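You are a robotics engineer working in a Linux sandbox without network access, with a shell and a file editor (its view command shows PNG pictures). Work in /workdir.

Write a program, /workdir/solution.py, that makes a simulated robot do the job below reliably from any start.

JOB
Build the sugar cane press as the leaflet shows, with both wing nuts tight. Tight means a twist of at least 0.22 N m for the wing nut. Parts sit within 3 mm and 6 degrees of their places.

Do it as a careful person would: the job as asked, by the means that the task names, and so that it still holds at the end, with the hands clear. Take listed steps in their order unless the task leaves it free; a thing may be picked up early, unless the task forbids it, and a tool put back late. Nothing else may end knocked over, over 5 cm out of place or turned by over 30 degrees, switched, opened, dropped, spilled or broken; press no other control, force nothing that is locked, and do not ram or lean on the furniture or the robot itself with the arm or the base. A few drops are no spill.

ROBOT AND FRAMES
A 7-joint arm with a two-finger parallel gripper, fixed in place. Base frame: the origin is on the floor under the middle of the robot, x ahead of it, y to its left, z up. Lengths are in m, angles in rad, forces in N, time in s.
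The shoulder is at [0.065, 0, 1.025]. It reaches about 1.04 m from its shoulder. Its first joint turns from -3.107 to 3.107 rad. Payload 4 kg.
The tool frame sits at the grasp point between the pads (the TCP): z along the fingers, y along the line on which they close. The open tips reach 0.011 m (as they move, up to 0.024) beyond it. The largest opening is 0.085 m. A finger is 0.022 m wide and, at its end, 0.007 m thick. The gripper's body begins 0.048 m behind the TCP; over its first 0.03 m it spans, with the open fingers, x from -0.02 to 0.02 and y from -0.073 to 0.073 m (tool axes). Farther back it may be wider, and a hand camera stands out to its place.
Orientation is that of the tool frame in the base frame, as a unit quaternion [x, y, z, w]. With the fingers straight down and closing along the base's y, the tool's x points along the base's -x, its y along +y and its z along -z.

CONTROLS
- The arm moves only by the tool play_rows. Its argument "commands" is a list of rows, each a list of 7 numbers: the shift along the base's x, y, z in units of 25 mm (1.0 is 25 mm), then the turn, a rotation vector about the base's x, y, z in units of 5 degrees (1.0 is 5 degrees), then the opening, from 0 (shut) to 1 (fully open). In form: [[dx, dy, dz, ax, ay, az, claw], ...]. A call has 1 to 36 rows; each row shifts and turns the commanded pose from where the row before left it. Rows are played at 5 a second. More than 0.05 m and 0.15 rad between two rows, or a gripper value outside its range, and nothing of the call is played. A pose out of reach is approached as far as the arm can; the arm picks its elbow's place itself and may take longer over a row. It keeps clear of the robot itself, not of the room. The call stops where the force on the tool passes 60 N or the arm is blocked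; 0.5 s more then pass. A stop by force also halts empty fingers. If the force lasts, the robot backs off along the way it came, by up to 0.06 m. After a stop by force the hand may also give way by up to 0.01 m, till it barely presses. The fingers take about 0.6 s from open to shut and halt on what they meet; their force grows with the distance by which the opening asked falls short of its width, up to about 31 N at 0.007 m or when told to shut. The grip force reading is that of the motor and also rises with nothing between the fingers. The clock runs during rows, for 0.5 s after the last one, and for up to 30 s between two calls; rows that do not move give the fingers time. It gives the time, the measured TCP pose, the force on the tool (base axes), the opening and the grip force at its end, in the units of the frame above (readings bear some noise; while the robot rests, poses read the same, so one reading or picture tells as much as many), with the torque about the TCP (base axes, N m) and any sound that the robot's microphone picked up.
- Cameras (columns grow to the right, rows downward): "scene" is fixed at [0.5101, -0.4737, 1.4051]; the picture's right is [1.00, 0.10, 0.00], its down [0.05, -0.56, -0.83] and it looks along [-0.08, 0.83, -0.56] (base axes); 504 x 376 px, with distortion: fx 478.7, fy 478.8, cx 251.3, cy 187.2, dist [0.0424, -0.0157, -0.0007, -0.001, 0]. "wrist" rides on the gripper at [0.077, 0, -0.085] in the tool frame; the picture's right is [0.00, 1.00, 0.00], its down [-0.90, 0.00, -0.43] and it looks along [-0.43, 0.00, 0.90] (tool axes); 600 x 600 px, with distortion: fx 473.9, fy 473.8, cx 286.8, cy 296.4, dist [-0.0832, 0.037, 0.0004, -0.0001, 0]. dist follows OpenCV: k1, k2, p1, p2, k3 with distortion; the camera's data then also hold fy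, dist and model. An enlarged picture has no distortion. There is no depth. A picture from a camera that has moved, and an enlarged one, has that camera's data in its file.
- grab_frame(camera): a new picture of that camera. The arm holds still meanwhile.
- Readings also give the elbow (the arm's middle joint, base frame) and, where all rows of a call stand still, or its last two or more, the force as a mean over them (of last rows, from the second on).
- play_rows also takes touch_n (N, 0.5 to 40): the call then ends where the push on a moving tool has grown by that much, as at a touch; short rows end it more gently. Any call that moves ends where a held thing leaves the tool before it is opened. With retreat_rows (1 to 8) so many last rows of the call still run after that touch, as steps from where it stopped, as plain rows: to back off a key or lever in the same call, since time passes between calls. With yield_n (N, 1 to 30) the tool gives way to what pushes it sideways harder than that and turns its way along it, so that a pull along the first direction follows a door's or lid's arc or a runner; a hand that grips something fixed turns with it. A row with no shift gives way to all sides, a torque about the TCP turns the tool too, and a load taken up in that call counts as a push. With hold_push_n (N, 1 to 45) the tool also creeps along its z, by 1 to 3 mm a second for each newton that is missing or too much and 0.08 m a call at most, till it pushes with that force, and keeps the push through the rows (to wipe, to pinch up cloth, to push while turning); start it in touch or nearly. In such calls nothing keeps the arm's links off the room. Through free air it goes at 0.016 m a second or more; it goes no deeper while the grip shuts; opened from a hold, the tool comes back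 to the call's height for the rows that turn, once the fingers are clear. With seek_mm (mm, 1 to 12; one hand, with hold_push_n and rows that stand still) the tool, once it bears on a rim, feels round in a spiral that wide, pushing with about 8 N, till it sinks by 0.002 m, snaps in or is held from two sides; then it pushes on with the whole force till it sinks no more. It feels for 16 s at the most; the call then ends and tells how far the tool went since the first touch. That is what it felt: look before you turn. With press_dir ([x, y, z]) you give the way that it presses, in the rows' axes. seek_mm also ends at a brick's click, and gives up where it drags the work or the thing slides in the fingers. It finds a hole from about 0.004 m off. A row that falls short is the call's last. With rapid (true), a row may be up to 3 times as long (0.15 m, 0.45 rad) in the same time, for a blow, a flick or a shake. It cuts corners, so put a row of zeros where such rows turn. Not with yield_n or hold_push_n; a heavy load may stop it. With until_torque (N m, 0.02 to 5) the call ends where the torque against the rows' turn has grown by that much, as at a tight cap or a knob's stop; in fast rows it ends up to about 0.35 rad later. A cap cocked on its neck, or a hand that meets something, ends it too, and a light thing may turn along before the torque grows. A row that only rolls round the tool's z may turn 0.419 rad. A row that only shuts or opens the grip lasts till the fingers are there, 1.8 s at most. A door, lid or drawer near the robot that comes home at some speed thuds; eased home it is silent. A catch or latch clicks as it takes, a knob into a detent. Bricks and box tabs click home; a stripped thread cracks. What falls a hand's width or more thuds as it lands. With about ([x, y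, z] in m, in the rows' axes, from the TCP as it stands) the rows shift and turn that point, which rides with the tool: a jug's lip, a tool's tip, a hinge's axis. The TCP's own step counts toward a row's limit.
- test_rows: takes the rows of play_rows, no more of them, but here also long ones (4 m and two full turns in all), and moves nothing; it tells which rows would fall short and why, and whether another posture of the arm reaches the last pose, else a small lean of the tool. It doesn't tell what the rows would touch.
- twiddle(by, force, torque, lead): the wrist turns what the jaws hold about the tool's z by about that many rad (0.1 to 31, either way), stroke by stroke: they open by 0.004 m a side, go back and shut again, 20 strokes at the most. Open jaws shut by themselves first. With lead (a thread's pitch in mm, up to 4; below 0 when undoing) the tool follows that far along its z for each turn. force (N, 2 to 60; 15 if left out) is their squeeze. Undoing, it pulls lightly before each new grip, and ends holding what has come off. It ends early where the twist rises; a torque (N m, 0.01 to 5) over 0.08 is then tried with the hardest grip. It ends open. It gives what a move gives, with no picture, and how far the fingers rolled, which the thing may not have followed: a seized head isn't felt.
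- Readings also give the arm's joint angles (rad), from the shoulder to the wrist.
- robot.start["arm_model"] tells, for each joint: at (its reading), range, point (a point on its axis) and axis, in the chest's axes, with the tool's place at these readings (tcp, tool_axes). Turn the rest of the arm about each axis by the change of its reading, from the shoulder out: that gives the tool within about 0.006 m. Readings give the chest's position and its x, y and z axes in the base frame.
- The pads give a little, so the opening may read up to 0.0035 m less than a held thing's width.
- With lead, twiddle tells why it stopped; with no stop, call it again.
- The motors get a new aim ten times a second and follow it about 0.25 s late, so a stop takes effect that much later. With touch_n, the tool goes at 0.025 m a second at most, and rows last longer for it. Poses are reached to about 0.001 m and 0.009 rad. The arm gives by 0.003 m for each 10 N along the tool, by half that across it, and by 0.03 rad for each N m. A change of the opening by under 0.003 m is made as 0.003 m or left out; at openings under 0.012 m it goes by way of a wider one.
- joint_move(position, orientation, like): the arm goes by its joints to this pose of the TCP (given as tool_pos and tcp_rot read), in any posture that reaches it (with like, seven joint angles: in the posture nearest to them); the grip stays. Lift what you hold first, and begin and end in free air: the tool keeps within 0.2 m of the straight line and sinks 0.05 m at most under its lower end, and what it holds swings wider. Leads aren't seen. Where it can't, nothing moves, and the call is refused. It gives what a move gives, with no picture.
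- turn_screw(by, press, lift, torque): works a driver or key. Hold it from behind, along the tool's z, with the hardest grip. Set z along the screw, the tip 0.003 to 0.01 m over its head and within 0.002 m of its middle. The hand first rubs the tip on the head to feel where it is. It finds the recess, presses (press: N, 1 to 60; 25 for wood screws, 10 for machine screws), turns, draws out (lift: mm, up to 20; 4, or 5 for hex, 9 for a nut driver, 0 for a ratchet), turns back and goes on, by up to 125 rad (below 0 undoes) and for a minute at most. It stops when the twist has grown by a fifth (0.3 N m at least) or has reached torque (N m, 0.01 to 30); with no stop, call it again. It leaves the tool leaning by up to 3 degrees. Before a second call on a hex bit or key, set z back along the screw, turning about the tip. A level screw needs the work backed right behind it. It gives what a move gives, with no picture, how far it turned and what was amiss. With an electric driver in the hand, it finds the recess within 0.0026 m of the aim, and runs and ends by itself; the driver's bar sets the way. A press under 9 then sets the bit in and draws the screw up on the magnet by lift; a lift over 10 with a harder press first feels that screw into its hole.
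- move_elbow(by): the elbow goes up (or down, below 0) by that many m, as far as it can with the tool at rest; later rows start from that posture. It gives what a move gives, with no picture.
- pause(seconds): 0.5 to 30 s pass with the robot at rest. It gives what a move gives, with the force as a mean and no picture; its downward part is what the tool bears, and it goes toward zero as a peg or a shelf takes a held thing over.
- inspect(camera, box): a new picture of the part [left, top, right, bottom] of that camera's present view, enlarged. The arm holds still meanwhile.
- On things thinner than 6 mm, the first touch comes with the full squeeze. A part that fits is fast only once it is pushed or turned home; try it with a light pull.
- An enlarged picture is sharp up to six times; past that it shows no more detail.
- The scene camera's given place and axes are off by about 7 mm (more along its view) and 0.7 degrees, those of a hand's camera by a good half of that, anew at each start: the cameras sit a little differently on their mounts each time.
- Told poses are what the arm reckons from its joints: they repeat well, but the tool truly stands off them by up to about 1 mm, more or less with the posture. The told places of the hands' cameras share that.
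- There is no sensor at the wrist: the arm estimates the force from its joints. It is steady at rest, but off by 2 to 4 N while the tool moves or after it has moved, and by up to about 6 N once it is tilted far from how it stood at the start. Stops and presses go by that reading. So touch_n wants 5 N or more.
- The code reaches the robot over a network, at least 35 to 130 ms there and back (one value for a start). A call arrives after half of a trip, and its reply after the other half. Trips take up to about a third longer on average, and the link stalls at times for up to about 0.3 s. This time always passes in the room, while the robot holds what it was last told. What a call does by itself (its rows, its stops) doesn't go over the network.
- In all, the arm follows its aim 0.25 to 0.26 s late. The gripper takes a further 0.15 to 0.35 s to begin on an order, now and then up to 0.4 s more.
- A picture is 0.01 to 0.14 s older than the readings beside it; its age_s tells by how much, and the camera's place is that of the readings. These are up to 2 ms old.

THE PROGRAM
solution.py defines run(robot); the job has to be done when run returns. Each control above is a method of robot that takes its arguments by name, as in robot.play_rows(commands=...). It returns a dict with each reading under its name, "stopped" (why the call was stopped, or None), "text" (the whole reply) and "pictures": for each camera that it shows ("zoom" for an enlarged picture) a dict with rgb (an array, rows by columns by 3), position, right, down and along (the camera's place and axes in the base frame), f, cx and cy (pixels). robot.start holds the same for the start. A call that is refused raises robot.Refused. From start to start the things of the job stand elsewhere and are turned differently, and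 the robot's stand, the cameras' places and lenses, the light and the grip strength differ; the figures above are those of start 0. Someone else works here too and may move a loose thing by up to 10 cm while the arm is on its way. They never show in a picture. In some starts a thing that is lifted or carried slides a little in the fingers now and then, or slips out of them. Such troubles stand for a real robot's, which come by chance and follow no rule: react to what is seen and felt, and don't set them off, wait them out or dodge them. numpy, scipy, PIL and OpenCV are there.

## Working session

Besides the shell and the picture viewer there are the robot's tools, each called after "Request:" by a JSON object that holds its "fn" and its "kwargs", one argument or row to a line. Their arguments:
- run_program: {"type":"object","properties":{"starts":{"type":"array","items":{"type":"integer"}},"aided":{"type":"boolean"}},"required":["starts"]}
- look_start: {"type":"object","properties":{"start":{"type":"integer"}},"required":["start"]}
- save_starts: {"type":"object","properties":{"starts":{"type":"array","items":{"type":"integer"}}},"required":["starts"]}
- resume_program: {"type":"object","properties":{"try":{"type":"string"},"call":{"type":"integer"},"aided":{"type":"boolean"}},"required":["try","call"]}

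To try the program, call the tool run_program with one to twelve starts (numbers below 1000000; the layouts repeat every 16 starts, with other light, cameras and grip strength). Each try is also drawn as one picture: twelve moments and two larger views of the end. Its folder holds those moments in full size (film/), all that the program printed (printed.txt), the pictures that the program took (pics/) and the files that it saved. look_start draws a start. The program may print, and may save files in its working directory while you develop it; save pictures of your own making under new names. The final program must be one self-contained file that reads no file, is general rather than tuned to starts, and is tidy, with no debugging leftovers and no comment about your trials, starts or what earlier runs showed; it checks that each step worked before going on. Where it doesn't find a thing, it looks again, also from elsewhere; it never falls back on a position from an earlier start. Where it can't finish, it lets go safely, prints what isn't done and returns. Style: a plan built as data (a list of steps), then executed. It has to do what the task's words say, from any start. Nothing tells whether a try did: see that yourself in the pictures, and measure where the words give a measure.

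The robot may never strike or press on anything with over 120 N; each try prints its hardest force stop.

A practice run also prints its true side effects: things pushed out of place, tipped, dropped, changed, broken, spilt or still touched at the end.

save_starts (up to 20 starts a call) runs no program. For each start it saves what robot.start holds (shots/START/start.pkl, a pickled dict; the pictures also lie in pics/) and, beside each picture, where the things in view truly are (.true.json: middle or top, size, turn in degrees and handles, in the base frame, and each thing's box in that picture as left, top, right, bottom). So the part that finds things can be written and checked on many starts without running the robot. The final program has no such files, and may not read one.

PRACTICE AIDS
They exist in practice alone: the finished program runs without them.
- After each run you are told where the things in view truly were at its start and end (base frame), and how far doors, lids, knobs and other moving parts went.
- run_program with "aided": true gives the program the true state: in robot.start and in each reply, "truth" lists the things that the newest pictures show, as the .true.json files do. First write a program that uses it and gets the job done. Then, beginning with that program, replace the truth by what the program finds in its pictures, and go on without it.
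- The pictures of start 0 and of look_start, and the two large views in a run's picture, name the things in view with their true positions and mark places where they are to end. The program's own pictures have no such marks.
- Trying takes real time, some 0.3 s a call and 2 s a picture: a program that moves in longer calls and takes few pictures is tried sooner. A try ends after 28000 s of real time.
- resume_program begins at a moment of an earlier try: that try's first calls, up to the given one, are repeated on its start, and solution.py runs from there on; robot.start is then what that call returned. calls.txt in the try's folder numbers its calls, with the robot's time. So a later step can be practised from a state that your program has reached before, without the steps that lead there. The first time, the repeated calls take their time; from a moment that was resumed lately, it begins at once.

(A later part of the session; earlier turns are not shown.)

Request:
{"fn": "run_program", "kwargs": {
  "starts": [61,62,63,64,68,76,51,53]
}}

```text
start 61: the program ran to its end; ended at 1208 s after 940 calls; force stops 0; side effects: none; picture: runs/067_start61/film.png
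truly, at the start (base frame, m): red press base middle [0.553, 0.074, 0.817], turned -4.0 degrees; brass bush middle [0.632, 0.19, 0.762], turned 61.0 degrees; brass bush middle [0.337, 0.169, 0.762], turned -108.0 degrees; fluted roller middle [0.489, 0.343, 0.816], turned 70.0 degrees; iron gear middle [0.454, -0.16, 0.758], turned -169.0 degrees; brass bush middle [0.615, 0.463, 0.753], turned 161.0 degrees; brass bush middle [0.363, 0.415, 0.762], turned -74.0 degrees; fluted roller middle [0.515, 0.281, 0.816], turned 92.0 degrees; iron gear middle [0.407, -0.365, 0.758], turned -58.0 degrees; brass bush middle [0.63, 0.384, 0.762], turned 31.0 degrees; brass bush middle [0.612, 0.247, 0.762], turned 7.0 degrees; fluted roller middle [0.56, 0.22, 0.818], turned -90.0 degrees; iron gear middle [0.404, -0.234, 0.758], turned -25.0 degrees; red top plate middle [0.615, -0.25, 0.766], turned -90.0 degrees; turning bar middle [0.385, 0.02, 0.787], turned -90.0 degrees; wing nut middle [0.678, -0.095, 0.75], turned -39.0 degrees
truly, at the end (base frame, m): red press base middle [0.553, 0.074, 0.817], turned -4.0 degrees; fluted roller middle [0.584, 0.067, 0.84], turned 8.0 degrees; iron gear middle [0.556, 0.1, 0.882], turned -95.0 degrees; fluted roller middle [0.521, 0.071, 0.84], turned 96.0 degrees; iron gear middle [0.584, 0.066, 0.882], turned -83.0 degrees; fluted roller middle [0.555, 0.1, 0.84], turned -94.0 degrees; iron gear middle [0.521, 0.071, 0.882], turned 8.0 degrees; red top plate middle [0.554, 0.084, 0.862], turned -4.0 degrees; turning bar middle [0.556, 0.101, 0.923], turned -4.0 degrees; wing nut middle [0.462, 0.091, 0.879], turned -39.0 degrees; wing nut middle [0.646, 0.078, 0.879], turned 144.0 degrees; green work board middle [0.5,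 0.02, 0.756], turned -90.0 degrees; bar rest middle [0.389, 0.02, 0.762], turned -90.0 degrees; cane press leaflet middle [0.84, 0.262, 0.873], turned -98.0 degrees
6/0.56 gap 48.0 shift [-0.   0.1  0.2] turn [0.  0.1 0. ]
[1123s c866]    load 0.47/0.47 gap 48.0 shift [ 0.1 -0.  -0.2] turn [ 0.1 -0.1  0. ]
[1123s c867]    track_base base 0.52 shift [-0.3 -0.1 -0. ] turn [ 0.  -0.   0.1]
[1123s c868]    sight_built roller 0.51 shift [ 0.4 -0.4  0. ] turn [ 0.  -0.   2.6]
[1128s c870]    guarded9 free left [ 0.1 -0.3  0.4] F [ 0.5  0.3 -2.8]
[1133s c874]    guarded9 free left [-0.  -0.1  2.3] F [-0.1 -2.2 -0.1]
[1136s c878]    placed gear 0.74 fill 0.82 shown 0.88
[1136s c878]    in place: [ 0.3  0.8 -0. ] yaw -89.7 lean [-0. -0.]
[1136s c878] == fit the right gear
[1144s c886]   study gear score 0.72 moved 2.3 tilt 0 [384.8 -93.2   0. ] yaw -148.3 lean [-0.1  0. ]
[1144s c886]   plan w48.1 play 6.0 lean 0 up None 0.2s
[1146s c888]    reach_round gear 0.76 shift [ 0.2 -0.1 -0. ] turn [ 0.1 -0.1 -0.1]
[1149s c890]    guarded8 free left [0.3 0.3 0.2] F [ 0.1 -0.2 -3.5]
[1154s c894]    load 0.57/0.57 gap 48.0 shift [-0.3 -0.   0.3] turn [0.1 0.1 0.2]
[1158s c897]    load 0.51/0.50 gap 48.0 shift [ 0. -0. -0.] turn [0.1 0.1 0. ]
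[1158s c898]    track_base base 0.58 shift [ 0.1  0.3 -0. ] turn [-0.  -0.  -0.1]
[1158s c899]    sight_built roller 0.33 shift [-0.2 -0.2 -0. ] turn [-0.   0.   3.4]
[1163s c901]    guarded9 free left [ 0.   0.  -0.8] F [ 1.  -0.5 -0.5]
[1168s c905]    guarded9 free left [-0.   0.2  2.3] F [ 0.4 -1.2  0.9]
[1172s c909]    placed gear 0.65 fill 0.75 shown 0.88
[1172s c909]    in place: [ 0.1 -0.8 -0. ] yaw 89.9 lean [0.1 0. ]
[1172s c909] == fit the turning bar
[1178s c916]   study bar score 0.60 moved 0.6 tilt 0 [  -0.4 -115.1    0.9] yaw -0.0 lean [-0.4  0. ]
[1178s c916]   plan w18.0 play 6.0 lean 0 up None 0.1s
[1184s c918]    reach_round bar 0.71 shift [-0.2 -0.9  0. ] turn [ 0.6 -2.  -0. ]
[1186s c920]    guarded8 free left [-0.1  0.3 -0.2] F [ 0.8 -0.4 -3. ]
[1190s c924]    load 0.37/0.37 gap 18.0 shift [-0.   0.3  0.3] turn [ 0.4 -0.5  0.2]
[1194s c927]    load 0.28/0.29 gap 18.0 shift [0.1 0.  0.2] turn [ 0.3 -0.4  0.1]
[1194s c928]    track_base base 0.52 shift [-0.8  0.3 -0. ] turn [-0.  -0.  -0.1]
[1194s c929]    sight_built gear 0.58 shift [ 0.1 -0.2 -0. ] turn [-0.  -0.  -1.2]
[1199s c931]    guarded9 free left [-0.6 -0.6  0.4] F [ 1.1  1.4 -4.3]
[1203s c935]    guarded9 free left [0.3 0.3 3.2] F [ 2.4 -1.  -1.7]
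[1207s c939]    placed bar 0.62 fill 0.73 shown 0.60
[1207s c939]    in place: [2.2 0.4 0. ] yaw 0.3 lean [-0.1  1.1]
The press is built.
[1208s c940] END pics 359 real 1378s

start 62: the program ran to its end; ended at 1166 s after 956 calls; force stops 0; side effects: none; picture: runs/067_start62/film.png
truly, at the start (base frame, m): red press base middle [0.485, -0.08, 0.817], turned -90.0 degrees; brass bush middle [0.335, 0.257, 0.762], turned 176.0 degrees; brass bush middle [0.592, 0.025, 0.762], turned 108.0 degrees; fluted roller middle [0.293, 0.108, 0.816], turned -160.0 degrees; iron gear middle [0.474, -0.297, 0.758], turned -90.0 degrees; brass bush middle [0.426, 0.4, 0.75], turned -137.0 degrees; brass bush middle [0.29, 0.201, 0.762], turned 125.0 degrees; fluted roller middle [0.423, 0.292, 0.816], turned -168.0 degrees; iron gear middle [0.432, -0.36, 0.758], turned 87.0 degrees; brass bush middle [0.556, 0.197, 0.762], turned 99.0 degrees; brass bush middle [0.51, 0.275, 0.762], turned -90.0 degrees; fluted roller middle [0.606, 0.112, 0.816], turned 136.0 degrees; iron gear middle [0.329, -0.291, 0.758], turned 7.0 degrees; red top plate middle [0.565, -0.35, 0.766], turned -90.0 degrees; turning bar middle [0.335, -0.08, 0.787], turned -90.0 degrees; wing nut middle [0.32, -0.364, 0.76], turned -50.0 degrees
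truly, at the end (base frame, m): red press base middle [0.485, -0.08, 0.817], turned -90.0 degrees; fluted roller middle [0.479, -0.049, 0.84], turned -168.0 degrees; iron gear middle [0.511, -0.08, 0.882], turned -89.0 degrees; fluted roller middle [0.48, -0.111, 0.84], turned 102.0 degrees; iron gear middle [0.48, -0.112, 0.882], turned -168.0 degrees; iron gear middle [0.48, -0.049, 0.882], turned 12.0 degrees; red top plate middle [0.495, -0.08, 0.862], turned -90.0 degrees; turning bar middle [0.511, -0.08, 0.923], turned -90.0 degrees; wing nut middle [0.495, 0.012, 0.879], turned -134.0 degrees; wing nut middle [0.495, -0.172, 0.879], turned -122.0 degrees; green work board middle [0.45, -0.08, 0.756], turned -90.0 degrees; bar rest middle [0.339, -0.08, 0.762], turned -90.0 degrees
  load 0.43/0.43 gap 48.0 shift [-0.2  0.1  0.1] turn [0.  0.2 0.1]
[1078s c883]    load 0.45/0.45 gap 48.0 shift [ 0. -0. -0.] turn [-0. -0. -0.]
[1078s c884]    track_base base 0.53 shift [ 0.3  0.3 -0. ] turn [ 0.  -0.   0.2]
[1078s c885]    sight_built roller 0.42 shift [ 0.2 -0.7 -0. ] turn [-0.   0.  -2.4]
[1083s c887]    guarded9 free left [ 0.   0.3 -0.1] F [0.7 1.6 0. ]
[1088s c891]    guarded9 free left [ 0.3 -0.2  2.4] F [0.3 2.4 1.1]
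[1091s c895]    placed gear 0.69 fill 0.82 shown 0.87
[1091s c895]    in place: [0.7 0.5 0. ] yaw -89.7 lean [ 0.3 -0.2]
[1091s c895] == fit the right gear
[1098s c901]   study gear score 0.73 moved 1.2 tilt 0 [279.4 -18.8   0.1] yaw 86.7 lean [ 0.1 -0.1]
[1098s c901]   plan w48.1 play 6.0 lean 0 up None 0.2s
[1102s c903]    reach_round gear 0.74 shift [-0.2 -0.1 -0. ] turn [-0.1 -0.  -0. ]
[1104s c905]    guarded8 free left [ 0.6  0.3 -0. ] F [0.5 0.3 1.5]
[1108s c909]    load 0.49/0.49 gap 48.0 shift [-0.4  0.1  0.2] turn [ 0.   0.1 -0. ]
[1114s c912]    load 0.51/0.51 gap 48.0 shift [ 0.1 -0.  -0.1] turn [-0.  -0.1 -0. ]
[1114s c913]    track_base base 0.54 shift [-0.1 -0.7 -0. ] turn [-0.   0.  -0.2]
[1114s c914]    sight_built roller 0.35 shift [-0.1  0.  -0. ] turn [0.  0.  2.9]
[1118s c916]    guarded9 free left [-0.8 -0.3  0.3] F [1.1 1.5 0.1]
[1123s c920]    guarded9 free left [0.4 0.4 2.4] F [-0.1  0.7  1.5]
[1127s c924]    placed gear 0.74 fill 0.83 shown 0.87
[1127s c924]    in place: [ 0.3  1.4 -0. ] yaw -179.7 lean [ 0.2 -0. ]
[1127s c924] == fit the turning bar
[1136s c933]   study bar score 0.59 moved 1.5 tilt 0 [  -0.4 -116.3    0.5] yaw -0.0 lean [-0.4  0.1]
[1136s c933]   plan w18.0 play 6.0 lean 0 up None 0.1s
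[1142s c935]    reach_round bar 0.67 shift [-0.1  0.8  0. ] turn [-1.3 -1.   0. ]
[1146s c937]    guarded8 free left [ 0.3 -0.3 -0.2] F [0.7 0.6 2.2]
[1149s c941]    load 0.25/0.27 gap 18.0 shift [-0.1 -0.1  0. ] turn [-0.2 -0.7  0.1]
[1153s c943]    load 0.20/0.20 gap 18.0 shift [ 0.  -0.1 -0. ] turn [-0.2 -0.3  0. ]
[1153s c944]    track_base base 0.52 shift [ 1.1 -0.1 -0. ] turn [ 0.  -0.   0.3]
[1153s c945]    sight_built gear 0.74 shift [-1.3  0.1 -0. ] turn [0.  0.  1.7]
[1158s c947]    guarded9 free left [ 0.7 -1.  -0.8] F [-0.8  1.  -1.7]
[1162s c951]    guarded9 free left [0.5 0.4 2.9] F [-0.8  0.  -0.4]
[1165s c955]    placed bar 0.62 fill 0.77 shown 0.55
[1165s c955]    in place: [-1.2  0.1  0. ] yaw -0.5 lean [ 0.5 -0.4]
The press is built.
[1166s c956] END pics 393 real 1383s

start 63: the program ran to its end; ended at 1184 s after 912 calls; force stops 0; side effects: none; picture: runs/067_start63/film.png
truly, at the start (base frame, m): red press base middle [0.366, 0.39, 0.817], turned -45.0 degrees; brass bush middle [0.153, 0.602, 0.762], turned -134.0 degrees; brass bush middle [0.002, 0.499, 0.762], turned -8.0 degrees; fluted roller middle [0.077, 0.529, 0.773], turned 42.0 degrees; iron gear middle [0.424, 0.499, 0.758], turned -50.0 degrees; brass bush middle [0.15, 0.301, 0.753], turned 11.0 degrees; brass bush middle [0.12, 0.716, 0.762], turned -168.0 degrees; fluted roller middle [0.052, 0.617, 0.816], turned -19.0 degrees; iron gear middle [0.504, 0.423, 0.758], turned -60.0 degrees; brass bush middle [0.208, 0.68, 0.762], turned 11.0 degrees; brass bush middle [0.134, 0.66, 0.762], turned -45.0 degrees; fluted roller middle [0.279, 0.64, 0.816], turned 103.0 degrees; iron gear middle [0.521, 0.13, 0.758], turned -101.0 degrees; red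 top plate middle [0.612, 0.254, 0.766], turned -45.0 degrees; turning bar middle [0.211, 0.458, 0.787], turned 42.0 degrees; wing nut middle [0.682, 0.082, 0.751], turned -103.0 degrees
truly, at the end (base frame, m): red press base middle [0.366, 0.39, 0.817], turned -45.0 degrees; fluted roller middle [0.385, 0.364, 0.84], turned -34.0 degrees; iron gear middle [0.384, 0.408, 0.882], turned -44.0 degrees; fluted roller middle [0.34, 0.407, 0.84], turned -34.0 degrees; iron gear middle [0.339, 0.407, 0.882], turned -124.0 degrees; iron gear middle [0.385, 0.364, 0.882], turned 56.0 degrees; red top plate middle [0.373, 0.396, 0.862], turned -45.0 degrees; turning bar middle [0.383, 0.408, 0.923], turned 135.0 degrees; wing nut middle [0.308, 0.462, 0.879], turned -82.0 degrees; wing nut middle [0.437, 0.331, 0.879], turned 102.0 degrees; green work board middle [0.341, 0.365, 0.756], turned -45.0 degrees; bar rest middle [0.262, 0.287, 0.762], turned -45.0 degrees; cane press leaflet middle [0.412, 0.753, 0.873], turned -53.0 degrees
8s c830]    load 0.66/0.67 gap 47.9 shift [ 0.4  0.  -0.8] turn [ 0.1 -0.4  0. ]
[1092s c833]    load 0.59/0.59 gap 47.9 shift [ 0.  0. -0.] turn [0.  0.2 0. ]
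[1092s c834]    track_base base 0.52 shift [-0.6  0.1 -0. ] turn [-0.  -0.   0.2]
[1092s c835]    sight_built roller 0.50 shift [ 0.   0.4 -0. ] turn [-0.  -0.   0.9]
[1096s c837]    guarded9 free left [ 0.8  0.2 -0.3] F [0.4 0.4 1. ]
[1101s c841]    guarded9 free left [ 0.2 -0.1  2.3] F [1.1 0.6 2.9]
[1104s c845]    placed gear 0.76 fill 0.84 shown 0.89
[1104s c845]    in place: [ 0.1 -0.3  0. ] yaw -179.9 lean [-0.1 -0.1]
[1104s c845] == fit the right gear
[1112s c852]   study gear score 0.68 moved 4.0 tilt 0 [293.4 -38.5   0.1] yaw 124.7 lean [-0.1  0.2]
[1112s c852]   plan w48.1 play 6.0 lean 0 up None 0.2s
[1114s c854]    reach_round gear 0.66 shift [0.2 0.3 0. ] turn [0.2 0.1 0. ]
[1117s c856]    guarded8 free left [ 0.6 -0.2  0.3] F [-0.5  0.   3. ]
[1121s c860]    load 0.54/0.54 gap 47.9 shift [ 0.6 -0.  -0.6] turn [0.3 0.2 0.1]
[1129s c864]    load 0.66/0.66 gap 47.9 shift [ 0.1  0.  -0.2] turn [0. 0. 0.]
[1129s c865]    track_base base 0.55 shift [-0.3  0.6 -0. ] turn [-0.  -0.  -0.4]
[1129s c866]    sight_built roller 0.34 shift [ 1.1 -0.8  0. ] turn [ 0.  0. -5.]
[1133s c868]    guarded9 free left [ 0.7  0.4 -0.7] F [-2.1 -0.9  0.6]
[1138s c872]    guarded9 free left [0.2 0.4 3.3] F [0.1 0.3 2.4]
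[1141s c876]    placed gear 0.76 fill 0.83 shown 0.87
[1141s c876]    in place: [2.5 1.3 0. ] yaw -89.6 lean [-0.1 -0.2]
[1141s c876] == fit the turning bar
[1151s c886]   study bar score 0.66 moved 3.0 tilt 0 [-157.1  -28.2    0.8] yaw 87.3 lean [ 0.  -0.2]
[1151s c886]   plan w18.0 play 6.0 lean 0 up None 0.1s
[1160s c890]    reach_round bar 0.73 shift [-0.3 -0.8  0. ] turn [0.3 1.  0. ]
[1163s c892]    guarded8 free left [ 0.  -0.7 -0.1] F [-0.5 -0.4  2. ]
[1166s c896]    load 0.30/0.30 gap 17.8 shift [-0.   0.2  0.2] turn [0.3 0.2 0.1]
[1171s c899]    load 0.26/0.26 gap 17.8 shift [ 0.  -0.1 -0.1] turn [0.2 0.4 0.1]
[1171s c900]    track_base base 0.49 shift [ 0.6  1.3 -0. ] turn [ 0.  -0.   0.7]
[1171s c901]    sight_built gear 0.11 shift [ 0.  -0.3  0. ] turn [0.  0.  1.2]
[1176s c903]    guarded9 free left [ 1.  -0.1 -1.6] F [-0.6  0.2  0.8]
[1180s c907]    guarded9 free left [ 0.2 -0.5  3.6] F [ 1.9 -2.3  0.3]
[1183s c911]    placed bar 0.54 fill 0.74 shown 0.59
[1183s c911]    in place: [ 2.5 -0.6  0. ] yaw 179.9 lean [-0.2 -0.1]
The press is built.
[1184s c912] END pics 305 real 1396s

start 64: the program ran to its end; ended at 1179 s after 903 calls; force stops 0; side effects: none; picture: runs/067_start64/film.png
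truly, at the start (base frame, m): red press base middle [0.524, 0.402, 0.817], turned 48.0 degrees; brass bush middle [0.332, 0.282, 0.762], turned 78.0 degrees; brass bush middle [0.189, 0.421, 0.762], turned -93.0 degrees; fluted roller middle [0.42, 0.485, 0.816], turned -53.0 degrees; iron gear middle [0.622, 0.109, 0.758], turned -36.0 degrees; brass bush middle [0.133, 0.46, 0.753], turned -37.0 degrees; brass bush middle [0.348, 0.458, 0.762], turned 68.0 degrees; fluted roller middle [0.144, 0.701, 0.816], turned 113.0 degrees; iron gear middle [0.479, 0.148, 0.758], turned -176.0 degrees; brass bush middle [0.344, 0.689, 0.762], turned -135.0 degrees; brass bush middle [0.325, 0.638, 0.762], turned -142.0 degrees; fluted roller middle [0.254, 0.696, 0.816], turned -87.0 degrees; iron gear middle [0.557, 0.222, 0.758], turned 59.0 degrees; red top plate middle [0.718, 0.293, 0.766], turned -45.0 degrees; turning bar middle [0.364, 0.322, 0.787], turned -45.0 degrees; wing nut middle [0.535, 0.097, 0.76], turned 89.0 degrees
truly, at the end (base frame, m): red press base middle [0.524, 0.402, 0.817], turned 48.0 degrees; fluted roller middle [0.505, 0.419, 0.84], turned -40.0 degrees; iron gear middle [0.549, 0.42, 0.882], turned -30.0 degrees; fluted roller middle [0.549, 0.421, 0.84], turned 61.0 degrees; iron gear middle [0.507, 0.375, 0.882], turned -120.0 degrees; fluted roller middle [0.507, 0.375, 0.84], turned -119.0 degrees; iron gear middle [0.504, 0.418, 0.882], turned 139.0 degrees; red top plate middle [0.517, 0.408, 0.862], turned 48.0 degrees; turning bar middle [0.505, 0.418, 0.923], turned 48.0 degrees; wing nut middle [0.577, 0.477, 0.879], turned 14.0 degrees; wing nut middle [0.455, 0.34, 0.879], turned -169.0 degrees; green work board middle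 [0.445, 0.403, 0.756], turned -45.0 degrees; bar rest middle [0.367, 0.324, 0.762], turned -45.0 degrees
  0.1 0. ]
[1094s c825]    load 0.66/0.67 gap 47.9 shift [-0.  0. -0.] turn [-0. -0. -0.]
[1094s c826]    track_base base 0.60 shift [ 0.   0.1 -0. ] turn [-0.   0.  -0.1]
[1094s c827]    sight_built roller 0.36 shift [-0.3 -0.9 -0. ] turn [ 0.  -0.  -0.9]
[1098s c829]    guarded9 free left [ 0.1 -0.2 -0.4] F [-0.6 -0.5  0.7]
[1103s c833]    guarded9 free left [ 0.3 -0.3  3.3] F [-1.5  0.4  1.1]
[1106s c837]    placed gear 0.79 fill 0.82 shown 0.87
[1106s c837]    in place: [ 0.2 -0.6 -0. ] yaw -0.2 lean [ 0. -0.]
[1106s c837] == fit the right gear
[1112s c844]   study gear score 0.80 moved 2.0 tilt 0 [332.3 -82.7   0.1] yaw -171.2 lean [-0.2 -0. ]
[1112s c844]   plan w48.1 play 6.0 lean 0 up None 0.2s
[1115s c846]    reach_round gear 0.78 shift [-0.5  0.3  0. ] turn [ 0.1  0.1 -0. ]
[1117s c848]    guarded8 free left [-0.4  0.3  0.3] F [0.1 0.7 0.8]
[1122s c852]    load 0.57/0.57 gap 47.9 shift [ 0.2  0.1 -0.4] turn [ 0.2  0.1 -0.1]
[1126s c855]    load 0.55/0.55 gap 47.9 shift [ 0.1 -0.  -0.1] turn [0. 0. 0.]
[1126s c856]    track_base base 0.60 shift [ 0.1 -0.   0. ] turn [-0.   0.  -0.1]
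[1126s c857]    sight_built roller 0.36 shift [-0.1 -0.1 -0. ] turn [-0.  -0.   0.9]
[1131s c859]    guarded9 free left [-0.3  0.3 -0.6] F [-0.1  1.  -0.4]
[1136s c863]    guarded9 free left [-0.   0.1  2.6] F [-1.4  1.1  2. ]
[1139s c867]    placed gear 0.76 fill 0.70 shown 0.88
[1139s c867]    in place: [-0.1 -1.6  0. ] yaw 90.0 lean [0.1 0.1]
[1139s c867] == fit the turning bar
[1142s c874]   scan -nut[-10, -81, 15]t70m0.27
[1147s c878]   study bar score 0.61 moved 0.3 tilt 1 [  -0.2 -115.3    0.6] yaw -180.0 lean [-0.5  0.2]
[1147s c878]   plan w18.0 play 6.0 lean 1 up None 0.1s
[1154s c881]    reach_round bar 0.70 shift [0.4 0.2 0. ] turn [ 1.4 -0.2  0. ]
[1156s c883]    guarded8 free left [-0.1 -0.  -0.5] F [-0.3  0.1  0.3]
[1160s c887]    load 0.38/0.38 gap 17.9 shift [0.1 0.1 0.2] turn [ 0.4  0.1 -0.1]
[1166s c890]    load 0.25/0.23 gap 17.9 shift [ 0.1 -0.   0.3] turn [ 0.1 -0.   0.1]
[1166s c891]    track_base base 0.51 shift [-0.5 -0.3 -0. ] turn [ 0.  -0.   0.1]
[1166s c892]    sight_built gear 0.64 shift [ 0.3  0.2 -0. ] turn [0.  0.  0.1]
[1170s c894]    guarded9 free left [-0.1  0.2 -0.4] F [-0.9  0.6 -1. ]
[1174s c898]    guarded9 free left [ 0.2 -0.2  3.2] F [-0.6  1.   1. ]
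[1178s c902]    placed bar 0.71 fill 0.77 shown 0.59
[1178s c902]    in place: [ 0.3 -1.3  0. ] yaw 179.7 lean [-0.2  0.9]
The press is built.
[1179s c903] END pics 320 real 1370s

start 68: the program ran to its end; ended at 1372 s after 1072 calls; force stops 0; side effects: none; picture: runs/067_start68/film.png
truly, at the start (base frame, m): red press base middle [0.367, 0.46, 0.817], turned -52.0 degrees; brass bush middle [0.146, 0.378, 0.753], turned 148.0 degrees; brass bush middle [0.189, 0.792, 0.762], turned -38.0 degrees; fluted roller middle [0.024, 0.575, 0.816], turned -100.0 degrees; iron gear middle [0.579, 0.209, 0.758], turned -86.0 degrees; brass bush middle [0.194, 0.554, 0.762], turned -40.0 degrees; brass bush middle [0.008, 0.707, 0.75], turned 19.0 degrees; fluted roller middle [0.417, 0.594, 0.816], turned 138.0 degrees; iron gear middle [0.513, 0.052, 0.758], turned -121.0 degrees; brass bush middle [0.229, 0.661, 0.762], turned -113.0 degrees; brass bush middle [0.242, 0.752, 0.762], turned -32.0 degrees; fluted roller middle [0.304, 0.649, 0.816], turned 135.0 degrees; iron gear middle [0.659, 0.105, 0.758], turned -119.0 degrees; red top plate middle [0.646, 0.282, 0.766], turned -46.0 degrees; turning bar middle [0.293, 0.32, 0.787], turned -46.0 degrees; wing nut middle [0.457, 0.142, 0.76], turned 4.0 degrees
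truly, at the end (base frame, m): red press base middle [0.366, 0.459, 0.817], turned -52.0 degrees; fluted roller middle [0.381, 0.432, 0.84], turned -130.0 degrees; iron gear middle [0.386, 0.475, 0.882], turned -51.0 degrees; iron gear middle [0.382, 0.431, 0.882], turned -41.0 degrees; fluted roller middle [0.342, 0.479, 0.84], turned 139.0 degrees; iron gear middle [0.342, 0.479, 0.882], turned -130.0 degrees; red top plate middle [0.374, 0.465, 0.862], turned -52.0 degrees; turning bar middle [0.387, 0.475, 0.923], turned -52.0 degrees; wing nut middle [0.318, 0.538, 0.879], turned -89.0 degrees; wing nut middle [0.43, 0.393, 0.879], turned -79.0 degrees; green work board middle [0.376, 0.398, 0.756], turned -46.0 degrees; bar rest middle [0.296, 0.322, 0.762], turned -46.0 degrees; cane press leaflet middle [0.464, 0.822, 0.873], turned -52.0 degrees
.2  0. ]
[1254s c956]    trouble: the gear sits badly in the fingers
To fit the right gear: the gear sits badly in the fingers.
[1254s c956] !! recover
[1254s c957]    load 0.46/0.47 gap 48.0 shift [ 0.  0. -0.] turn [-0. -0. -0.]
[1257s c959]    load 0.52/0.52 gap 48.0 shift [ 0.  0. -0.] turn [-0.  0.  0.]
[1260s c961]    guarded6 free left [ 0.4 -0.1  3.7] F [-1.4 -1.9  2.9]
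[1263s c964]   put [ 370. -107.   -0.] yaw -173.7 lean [-0.  0.]
[1268s c968]    placed gear 0.06 fill 0.12 shown 0.89
[1268s c968]    in place: None
[1299s c1005] survey {'bar': 1, 'gear': 1}
[1310s c1018]   study gear score 0.69 moved 0.9 tilt 0 [ 370.7 -106.6    0. ] yaw -173.5 lean [0.1 0. ]
[1310s c1018]   plan w48.1 play 6.0 lean 0 up None 0.2s
[1313s c1020]    reach_round gear 0.79 shift [-0.5  0.2  0. ] turn [-0.1  0.2 -0.1]
[1315s c1022]    guarded8 free left [ 0.  -0.3  0. ] F [-1.7 -1.1  2.4]
[1319s c1026]    load 0.54/0.54 gap 48.0 shift [ 0.1 -0.1 -0.5] turn [ 0.1 -0.2  0. ]
[1324s c1029]    load 0.67/0.67 gap 48.0 shift [ 0.1 -0.  -0.1] turn [0.1 0.  0. ]
[1324s c1030]    track_base base 0.51 shift [ 0.5 -0.4 -0. ] turn [-0.   0.  -0.3]
[1324s c1031]    sight_built roller 0.39 shift [ 0.1  0.  -0. ] turn [ 0. -0.  1.]
[1328s c1033]    guarded9 free left [-0.4 -0.2  0.2] F [-2.3  0.5  0.8]
[1334s c1037]    guarded9 free left [-0.1 -0.1  3. ] F [-2.5 -1.2  2.4]
[1337s c1041]    placed gear 0.79 fill 0.83 shown 0.87
[1337s c1041]    in place: [-0.   1.1  0. ] yaw -90.0 lean [-0.1  0. ]
[1337s c1041] == fit the turning bar
[1344s c1049]   study bar score 0.66 moved 1.6 tilt 0 [  -0.5 -116.5    1.3] yaw 179.8 lean [-0.4  0.2]
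[1344s c1049]   plan w18.0 play 6.0 lean 0 up None 0.1s
[1349s c1051]    reach_round bar 0.72 shift [0.  0.5 0. ] turn [-0.  -0.5  0.1]
[1352s c1053]    guarded8 free left [0.3 0.5 0.1] F [-2.1 -0.6  0.6]
[1355s c1057]    load 0.33/0.33 gap 18.0 shift [0.  0.1 0.1] turn [-0.3 -0.4 -0. ]
[1358s c1059]    load 0.28/0.30 gap 18.0 shift [ 0.  -0.   0.1] turn [ 0.2 -0.5 -0.1]
[1358s c1060]    track_base base 0.66 shift [ 0.4  0.  -0. ] turn [-0.  0. -0.]
[1358s c1061]    sight_built gear 0.77 shift [-0.   0.7  0. ] turn [-0.  -0.   2.1]
[1363s c1063]    guarded9 free left [-0.5 -0.2 -2. ] F [-2.  -2.   0.3]
[1367s c1067]    guarded9 free left [ 0.5 -0.   2.7] F [-2.8 -1.5  2.3]
[1370s c1071]    placed bar 0.64 fill 0.74 shown 0.52
[1370s c1071]    in place: [-1.1  0.3  0. ] yaw -179.7 lean [-0. -0.]
The press is built.
[1372s c1072] END pics 425 real 1559s

start 76: the program ran to its end; ended at 965 s after 830 calls; force stops 0; side effects: none; picture: runs/067_start76/film.png
truly, at the start (base frame, m): red press base middle [0.35, 0.437, 0.817], turned 154.0 degrees; brass bush middle [0.052, 0.653, 0.762], turned 177.0 degrees; brass bush middle [-0.039, 0.521, 0.762], turned -46.0 degrees; fluted roller middle [0.085, 0.366, 0.804], turned 7.0 degrees; iron gear middle [0.43, 0.245, 0.758], turned 153.0 degrees; brass bush middle [0.077, 0.53, 0.762], turned 54.0 degrees; brass bush middle [-0.006, 0.488, 0.762], turned 127.0 degrees; fluted roller middle [0.144, 0.638, 0.816], turned -72.0 degrees; iron gear middle [0.509, 0.219, 0.758], turned -45.0 degrees; brass bush middle [0.124, 0.75, 0.762], turned -98.0 degrees; brass bush middle [0.236, 0.665, 0.762], turned -164.0 degrees; fluted roller middle [0.205, 0.587, 0.818], turned -45.0 degrees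; iron gear middle [0.576, 0.09, 0.758], turned -107.0 degrees; red top plate middle [0.576, 0.293, 0.766], turned -45.0 degrees; turning bar middle [0.223, 0.322, 0.787], turned -45.0 degrees; wing nut middle [0.474, 0.31, 0.76], turned -71.0 degrees
truly, at the end (base frame, m): red press base middle [0.35, 0.437, 0.817], turned 154.0 degrees; brass bush middle [0.052, 0.653, 0.762], turned 177.0 degrees; brass bush middle [-0.039, 0.521, 0.762], turned -46.0 degrees; fluted roller middle [0.085, 0.366, 0.804], turned 7.0 degrees; iron gear middle [0.43, 0.245, 0.758], turned 153.0 degrees; brass bush middle [0.325, 0.457, 0.784], turned 76.0 degrees; fluted roller middle [0.38, 0.428, 0.84], turned -104.0 degrees; iron gear middle [0.509, 0.219, 0.758], turned -45.0 degrees; brass bush middle [0.124, 0.75, 0.762], turned -98.0 degrees; fluted roller middle [0.339, 0.415, 0.84], turned -26.0 degrees; iron gear middle [0.576, 0.09, 0.758], turned -107.0 degrees; red top plate middle [0.576, 0.293, 0.766], turned -45.0 degrees; turning bar middle [0.223, 0.322, 0.787], turned -45.0 degrees; wing nut middle [0.475, 0.307, 0.76], turned -71.0 degrees; wing nut middle [0.362, 0.163, 0.76], turned -88.0 degrees; bar rest middle [0.226, 0.325, 0.762], turned -45.0 degrees
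trouble: what looked like a roller is none
To fit the right roller: what looked like a roller is none.
[604s c531] !! recover
[609s c537]    in place: None
[644s c562]    trouble: the robot refused to joint_move (it found no way there; nothing moved)
[645s c564]    trouble: the robot refused to joint_move (it found no way there; nothing moved)
[677s c594]   scan +roller[-128, -181, 52]t1m0.44
[677s c594] survey {'bush': 3, 'bar': 1, 'gear': 3, 'nut': 2, 'plate': 1, 'roller': 1}
[693s c603]    trouble: what looked like a roller is none
To fit the right roller: what looked like a roller is none.
[693s c603] !! recover
[698s c609]    in place: None
[734s c636]    trouble: the robot refused to joint_move (it found no way there; nothing moved)
[735s c638]    trouble: the robot refused to joint_move (it found no way there; nothing moved)
[767s c669]   scan +roller[-128, -181, 52]t1m0.42
[767s c669] survey {'bush': 3, 'bar': 1, 'gear': 3, 'nut': 2, 'plate': 1, 'roller': 1}
[783s c678]    trouble: what looked like a roller is none
To fit the right roller: what looked like a roller is none.
[783s c678] !! recover
[788s c684]    in place: None
[824s c712]    trouble: the robot refused to joint_move (it found no way there; nothing moved)
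[825s c714]    trouble: the robot refused to joint_move (it found no way there; nothing moved)
[856s c746]   scan +roller[-129, -180, 52]t1m0.43
[856s c746] survey {'bush': 3, 'bar': 1, 'gear': 3, 'nut': 2, 'plate': 1, 'roller': 1}
[872s c755]    trouble: what looked like a roller is none
To fit the right roller: what looked like a roller is none.
[872s c755] !! recover
[878s c761]    placed roller 0.16 fill 0.64 shown 0.94
[878s c761]    in place: None
[914s c788]    trouble: the robot refused to joint_move (it found no way there; nothing moved)
[915s c790]    trouble: the robot refused to joint_move (it found no way there; nothing moved)
[947s c820]   scan +roller[-129, -181, 52]t1m0.42
[947s c820] survey {'bush': 3, 'bar': 1, 'gear': 3, 'nut': 2, 'plate': 1, 'roller': 1}
[963s c829]    trouble: what looked like a roller is none
To fit the right roller: what looked like a roller is none.
Not done: fit the right roller; fit the top plate; fit the upper back bush; fit the upper left bush; fit the upper right bush; put on the left wing nut; put on the right wing nut; tighten the left wing nut; tighten the right wing nut; fit the back gear; fit the left gear; fit the right gear; fit the turning bar.
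[965s c830] END pics 446 real 1062s

start 51: the program ran to its end; ended at 1363 s after 977 calls; force stops 0; side effects: none; picture: runs/067_start51/film.png
truly, at the start (base frame, m): red press base middle [0.4, 0.357, 0.817], turned -45.0 degrees; brass bush middle [-0.002, 0.525, 0.762], turned -54.0 degrees; brass bush middle [0.077, 0.588, 0.762], turned -28.0 degrees; fluted roller middle [0.17, 0.569, 0.816], turned -12.0 degrees; iron gear middle [0.664, 0.025, 0.758], turned -129.0 degrees; brass bush middle [0.104, 0.644, 0.762], turned 134.0 degrees; brass bush middle [0.103, 0.534, 0.762], turned 117.0 degrees; fluted roller middle [0.422, 0.515, 0.816], turned 125.0 degrees; iron gear middle [0.416, 0.072, 0.758], turned 167.0 degrees; brass bush middle [0.25, 0.559, 0.762], turned -49.0 degrees; brass bush middle [0.201, 0.655, 0.762], turned -148.0 degrees; fluted roller middle [0.327, 0.556, 0.816], turned -155.0 degrees; iron gear middle [0.538, 0.054, 0.758], turned 69.0 degrees; red top plate middle [0.647, 0.223, 0.766], turned -45.0 degrees; turning bar middle [0.293, 0.251, 0.787], turned -45.0 degrees; wing nut middle [0.567, 0.374, 0.76], turned 37.0 degrees
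truly, at the end (base frame, m): red press base middle [0.399, 0.357, 0.817], turned -45.0 degrees; fluted roller middle [0.418, 0.332, 0.84], turned -31.0 degrees; iron gear middle [0.417, 0.333, 0.882], turned -31.0 degrees; iron gear middle [0.417, 0.377, 0.882], turned 135.0 degrees; fluted roller middle [0.373, 0.376, 0.84], turned 147.0 degrees; iron gear middle [0.373, 0.377, 0.882], turned 57.0 degrees; red top plate middle [0.406, 0.365, 0.862], turned -45.0 degrees; turning bar middle [0.417, 0.377, 0.923], turned -45.0 degrees; wing nut middle [0.471, 0.299, 0.879], turned 98.0 degrees; wing nut middle [0.341, 0.429, 0.879], turned -79.0 degrees; green work board middle [0.374, 0.332, 0.756], turned -45.0 degrees; bar rest middle [0.296, 0.254, 0.762], turned -45.0 degrees
1 -0. ]
[1270s c902]    load 0.58/0.59 gap 48.0 shift [ 0.1  0.  -0.2] turn [0.  0.1 0. ]
[1270s c903]    track_base base 0.62 shift [ 0.1 -0.  -0. ] turn [ 0. -0.  0.]
[1270s c904]    sight_built roller 0.32 shift [-0.3  0.5  0. ] turn [ 0.  -0.  -2.9]
[1275s c906]    guarded9 free left [ 0.5  0.1 -1.3] F [ 3.   0.2 -0.9]
[1280s c910]    guarded9 free left [0.1 0.8 3.7] F [ 1.2 -0.4  2.4]
[1284s c914]    placed gear 0.74 fill 0.83 shown 0.86
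[1284s c914]    in place: [-1.1  1.4  0. ] yaw -89.4 lean [0.  0.3]
[1284s c914] == fit the right gear
[1292s c921]   study gear score 0.74 moved 4.9 tilt 1 [422.5 -14.1   0.1] yaw -83.8 lean [0.3 0.5]
[1292s c921]   plan w48.1 play 6.0 lean 1 up None 0.2s
[1295s c923]    reach_round gear 0.76 shift [-0.8 -1.2  0. ] turn [-0.2  0.  -0.1]
[1298s c925]    guarded8 free left [-0.7 -0.  -0.6] F [0.2 2.  0.4]
[1302s c929]    load 0.58/0.58 gap 48.0 shift [-0.2  0.1 -0.5] turn [-0.2  0.3  0.1]
[1308s c932]    load 0.57/0.57 gap 48.0 shift [ 0.1  0.  -0.2] turn [-0.  -0.1 -0. ]
[1308s c933]    track_base base 0.57 shift [ 0.3 -0.  -0. ] turn [0.  0.  0.1]
[1308s c934]    sight_built roller 0.33 shift [-0.4  0.1  0. ] turn [ 0.  -0.   1.9]
[1313s c936]    guarded9 free left [ 1.  -0.4  0.6] F [0.  1.1 0. ]
[1316s c939]    guarded9 free left [ 0.2 -0.3 13.6] F [ 0.   1.2 -0.8]
[1321s c942]    guarded9 free left [-0.4  0.6  3.9] F [ 2.  -1.1 -0.2]
[1324s c946]    placed gear 0.81 fill 0.82 shown 0.85
[1324s c946]    in place: [-0.4  1.3  0. ] yaw 2.1 lean [0.1 0.2]
[1324s c946] == fit the turning bar
[1333s c953]   study bar score 0.63 moved 2.5 tilt 0 [   0.3 -117.1    0.4] yaw -0.0 lean [-0.4  0.2]
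[1333s c953]   plan w18.0 play 6.0 lean 0 up None 0.1s
[1340s c956]    reach_round bar 0.66 shift [1.2 0.1 0. ] turn [ 1.3 -2.  -0.1]
[1342s c958]    guarded8 free left [-0.6 -0.1  0.9] F [0.4 0.9 1. ]
[1346s c962]    load 0.29/0.29 gap 17.9 shift [-0.1 -0.2 -0.3] turn [-1.2  0.2  0.2]
[1349s c964]    load 0.26/0.17 gap 17.9 shift [ 0.  -0.  -0.3] turn [0.2 0.7 0. ]
[1349s c965]    track_base base 0.68 shift [0.9 0.1 0. ] turn [-0.   0.  -0.1]
[1349s c966]    sight_built gear 0.78 shift [-0.5  0.7  0. ] turn [-0. -0. -0.]
[1354s c968]    guarded9 free left [-0.1 -0.6  0. ] F [ 1.5  0.1 -1.7]
[1358s c972]    guarded9 free left [-0.   0.3  2.7] F [2.6 0.2 1. ]
[1362s c976]    placed bar 0.72 fill 0.75 shown 0.57
[1362s c976]    in place: [-2.5  0.6  0. ] yaw 0.1 lean [0.4 0.2]
The press is built.
[1363s c977] END pics 359 real 1714s

start 53: the program ran to its end; ended at 1372 s after 1016 calls; force stops 0; side effects: none; picture: runs/067_start53/film.png
truly, at the start (base frame, m): red press base middle [0.585, 0.12, 0.817], turned -90.0 degrees; brass bush middle [0.494, 0.573, 0.753], turned -171.0 degrees; brass bush middle [0.594, 0.598, 0.75], turned -16.0 degrees; fluted roller middle [0.426, 0.464, 0.816], turned 54.0 degrees; iron gear middle [0.373, 0.036, 0.755], turned 17.0 degrees; brass bush middle [0.689, 0.528, 0.762], turned -116.0 degrees; brass bush middle [0.594, 0.462, 0.762], turned 71.0 degrees; fluted roller middle [0.54, 0.43, 0.773], turned 1.0 degrees; iron gear middle [0.427, -0.046, 0.758], turned -97.0 degrees; brass bush middle [0.709, 0.464, 0.762], turned -64.0 degrees; brass bush middle [0.669, 0.298, 0.762], turned 124.0 degrees; fluted roller middle [0.655, 0.376, 0.816], turned -109.0 degrees; iron gear middle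 [0.583, -0.171, 0.758], turned 169.0 degrees; red top plate middle [0.665, -0.15, 0.766], turned -90.0 degrees; turning bar middle [0.435, 0.12, 0.787], turned -90.0 degrees; wing nut middle [0.437, -0.249, 0.76], turned -80.0 degrees
truly, at the end (base frame, m): red press base middle [0.585, 0.12, 0.817], turned -90.0 degrees; fluted roller middle [0.58, 0.151, 0.84], turned 11.0 degrees; iron gear middle [0.579, 0.088, 0.882], turned 11.0 degrees; fluted roller middle [0.579, 0.089, 0.84], turned 10.0 degrees; iron gear middle [0.611, 0.119, 0.882], turned -91.0 degrees; iron gear middle [0.58, 0.15, 0.882], turned 101.0 degrees; red top plate middle [0.595, 0.12, 0.862], turned -90.0 degrees; turning bar middle [0.611, 0.119, 0.923], turned -90.0 degrees; wing nut middle [0.595, 0.028, 0.879], turned -125.0 degrees; wing nut middle [0.595, 0.212, 0.879], turned -121.0 degrees; green work board middle [0.55, 0.12, 0.756], turned -90.0 degrees; bar rest middle [0.439, 0.12, 0.762], turned -90.0 degrees; cane press leaflet middle [0.876, 0.383, 0.873], turned -92.0 degrees
.1   -2.7] yaw 13.4 lean [22.9 -0.1]
[1268s c930]   plan w48.1 play 6.0 lean 7 up 20 1.8s
[1275s c933]    reach_round gear 0.84 shift [0.1 0.1 0. ] turn [ 0.  0. -0.]
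[1278s c935]    guarded8 free left [ 0.2  0.6 -0.5] F [-1.   0.8  1. ]
[1282s c939]    load 0.16/0.16 gap 48.1 shift [0.  0.1 0.2] turn [0.3 0.3 0.1]
[1288s c942]    load 0.49/0.50 gap 48.1 shift [-0.   0.   0.1] turn [-0.   0.2 -0. ]
[1292s c944]    guarded6 free left [ 0.5 -0.6  3.2] F [-1.9  0.4  0. ]
[1295s c947]   put [172.  -70.7  -0. ] yaw -70.0 lean [-0.  0.]
[1304s c958]   study gear score 0.75 moved 1.4 tilt 0 [173.3 -70.1   0.1] yaw 109.7 lean [ 0.1 -0.2]
[1304s c958]   plan w48.1 play 6.0 lean 0 up None 0.3s
[1306s c960]    reach_round gear 0.72 shift [0.1 0.1 0. ] turn [ 0.  -0.1 -0. ]
[1309s c962]    guarded8 free left [-0.3  0.4 -0.7] F [-0.4  0.3  0.3]
[1313s c966]    load 0.54/0.54 gap 48.1 shift [-0.2 -0.   0.2] turn [0.  0.  0.1]
[1318s c969]    load 0.51/0.51 gap 48.1 shift [ 0.1  0.  -0.1] turn [ 0.  -0.1 -0. ]
[1318s c970]    track_base base 0.59 shift [-0.1 -0.1 -0. ] turn [ 0. -0. -0.]
[1318s c971]    sight_built roller 0.52 shift [ 0.1 -0.2  0. ] turn [ 0.  -0.   4.9]
[1322s c973]    guarded9 free left [-0.2  0.2 -0.7] F [-0.9  1.6 -1.4]
[1328s c977]    guarded9 free left [ 0.2 -0.2  4.1] F [-1.1  1.8  0.2]
[1331s c981]    placed gear 0.79 fill 0.83 shown 0.90
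[1331s c981]    in place: [ 0.1 -0.5  0. ] yaw 179.8 lean [ 0.1 -0.2]
[1331s c981] == fit the turning bar
[1335s c989]   scan -nut[-46, -108, 11]t130m0.23
[1342s c993]   study bar score 0.64 moved 0.9 tilt 0 [  -0.5 -115.3    1.1] yaw 179.9 lean [-0.2  0.1]
[1342s c993]   plan w18.0 play 6.0 lean 0 up None 0.1s
[1348s c995]    reach_round bar 0.70 shift [-0.5  0.2  0. ] turn [ 0.2 -0.6  0. ]
[1351s c997]    guarded8 free left [0.4 0.2 0.5] F [-1.   0.6  1.1]
[1355s c1001]    load 0.38/0.38 gap 18.1 shift [-0.  -0.1  0.1] turn [-0.3 -0.2 -0.2]
[1358s c1003]    load 0.33/0.29 gap 18.1 shift [ 0.1 -0.   0.2] turn [-0.1 -0.5 -0. ]
[1358s c1004]    track_base base 0.51 shift [ 0.7  0.2 -0. ] turn [ 0.  -0.   0.4]
[1358s c1005]    sight_built gear 0.79 shift [-1.7 -0.7  0. ] turn [-0.   0.  -0.9]
[1363s c1007]    guarded9 free left [ 0.3 -0.5  0.3] F [-1.   0.  -2.1]
[1367s c1011]    guarded9 free left [-0.1  0.4  3.1] F [-1.6  0.   0. ]
[1371s c1015]    placed bar 0.74 fill 0.76 shown 0.56
[1371s c1015]    in place: [ 0.3 -0.6  0. ] yaw 179.8 lean [ 0.4 -0.2]
The press is built.
[1372s c1016] END pics 349 real 1611s
```

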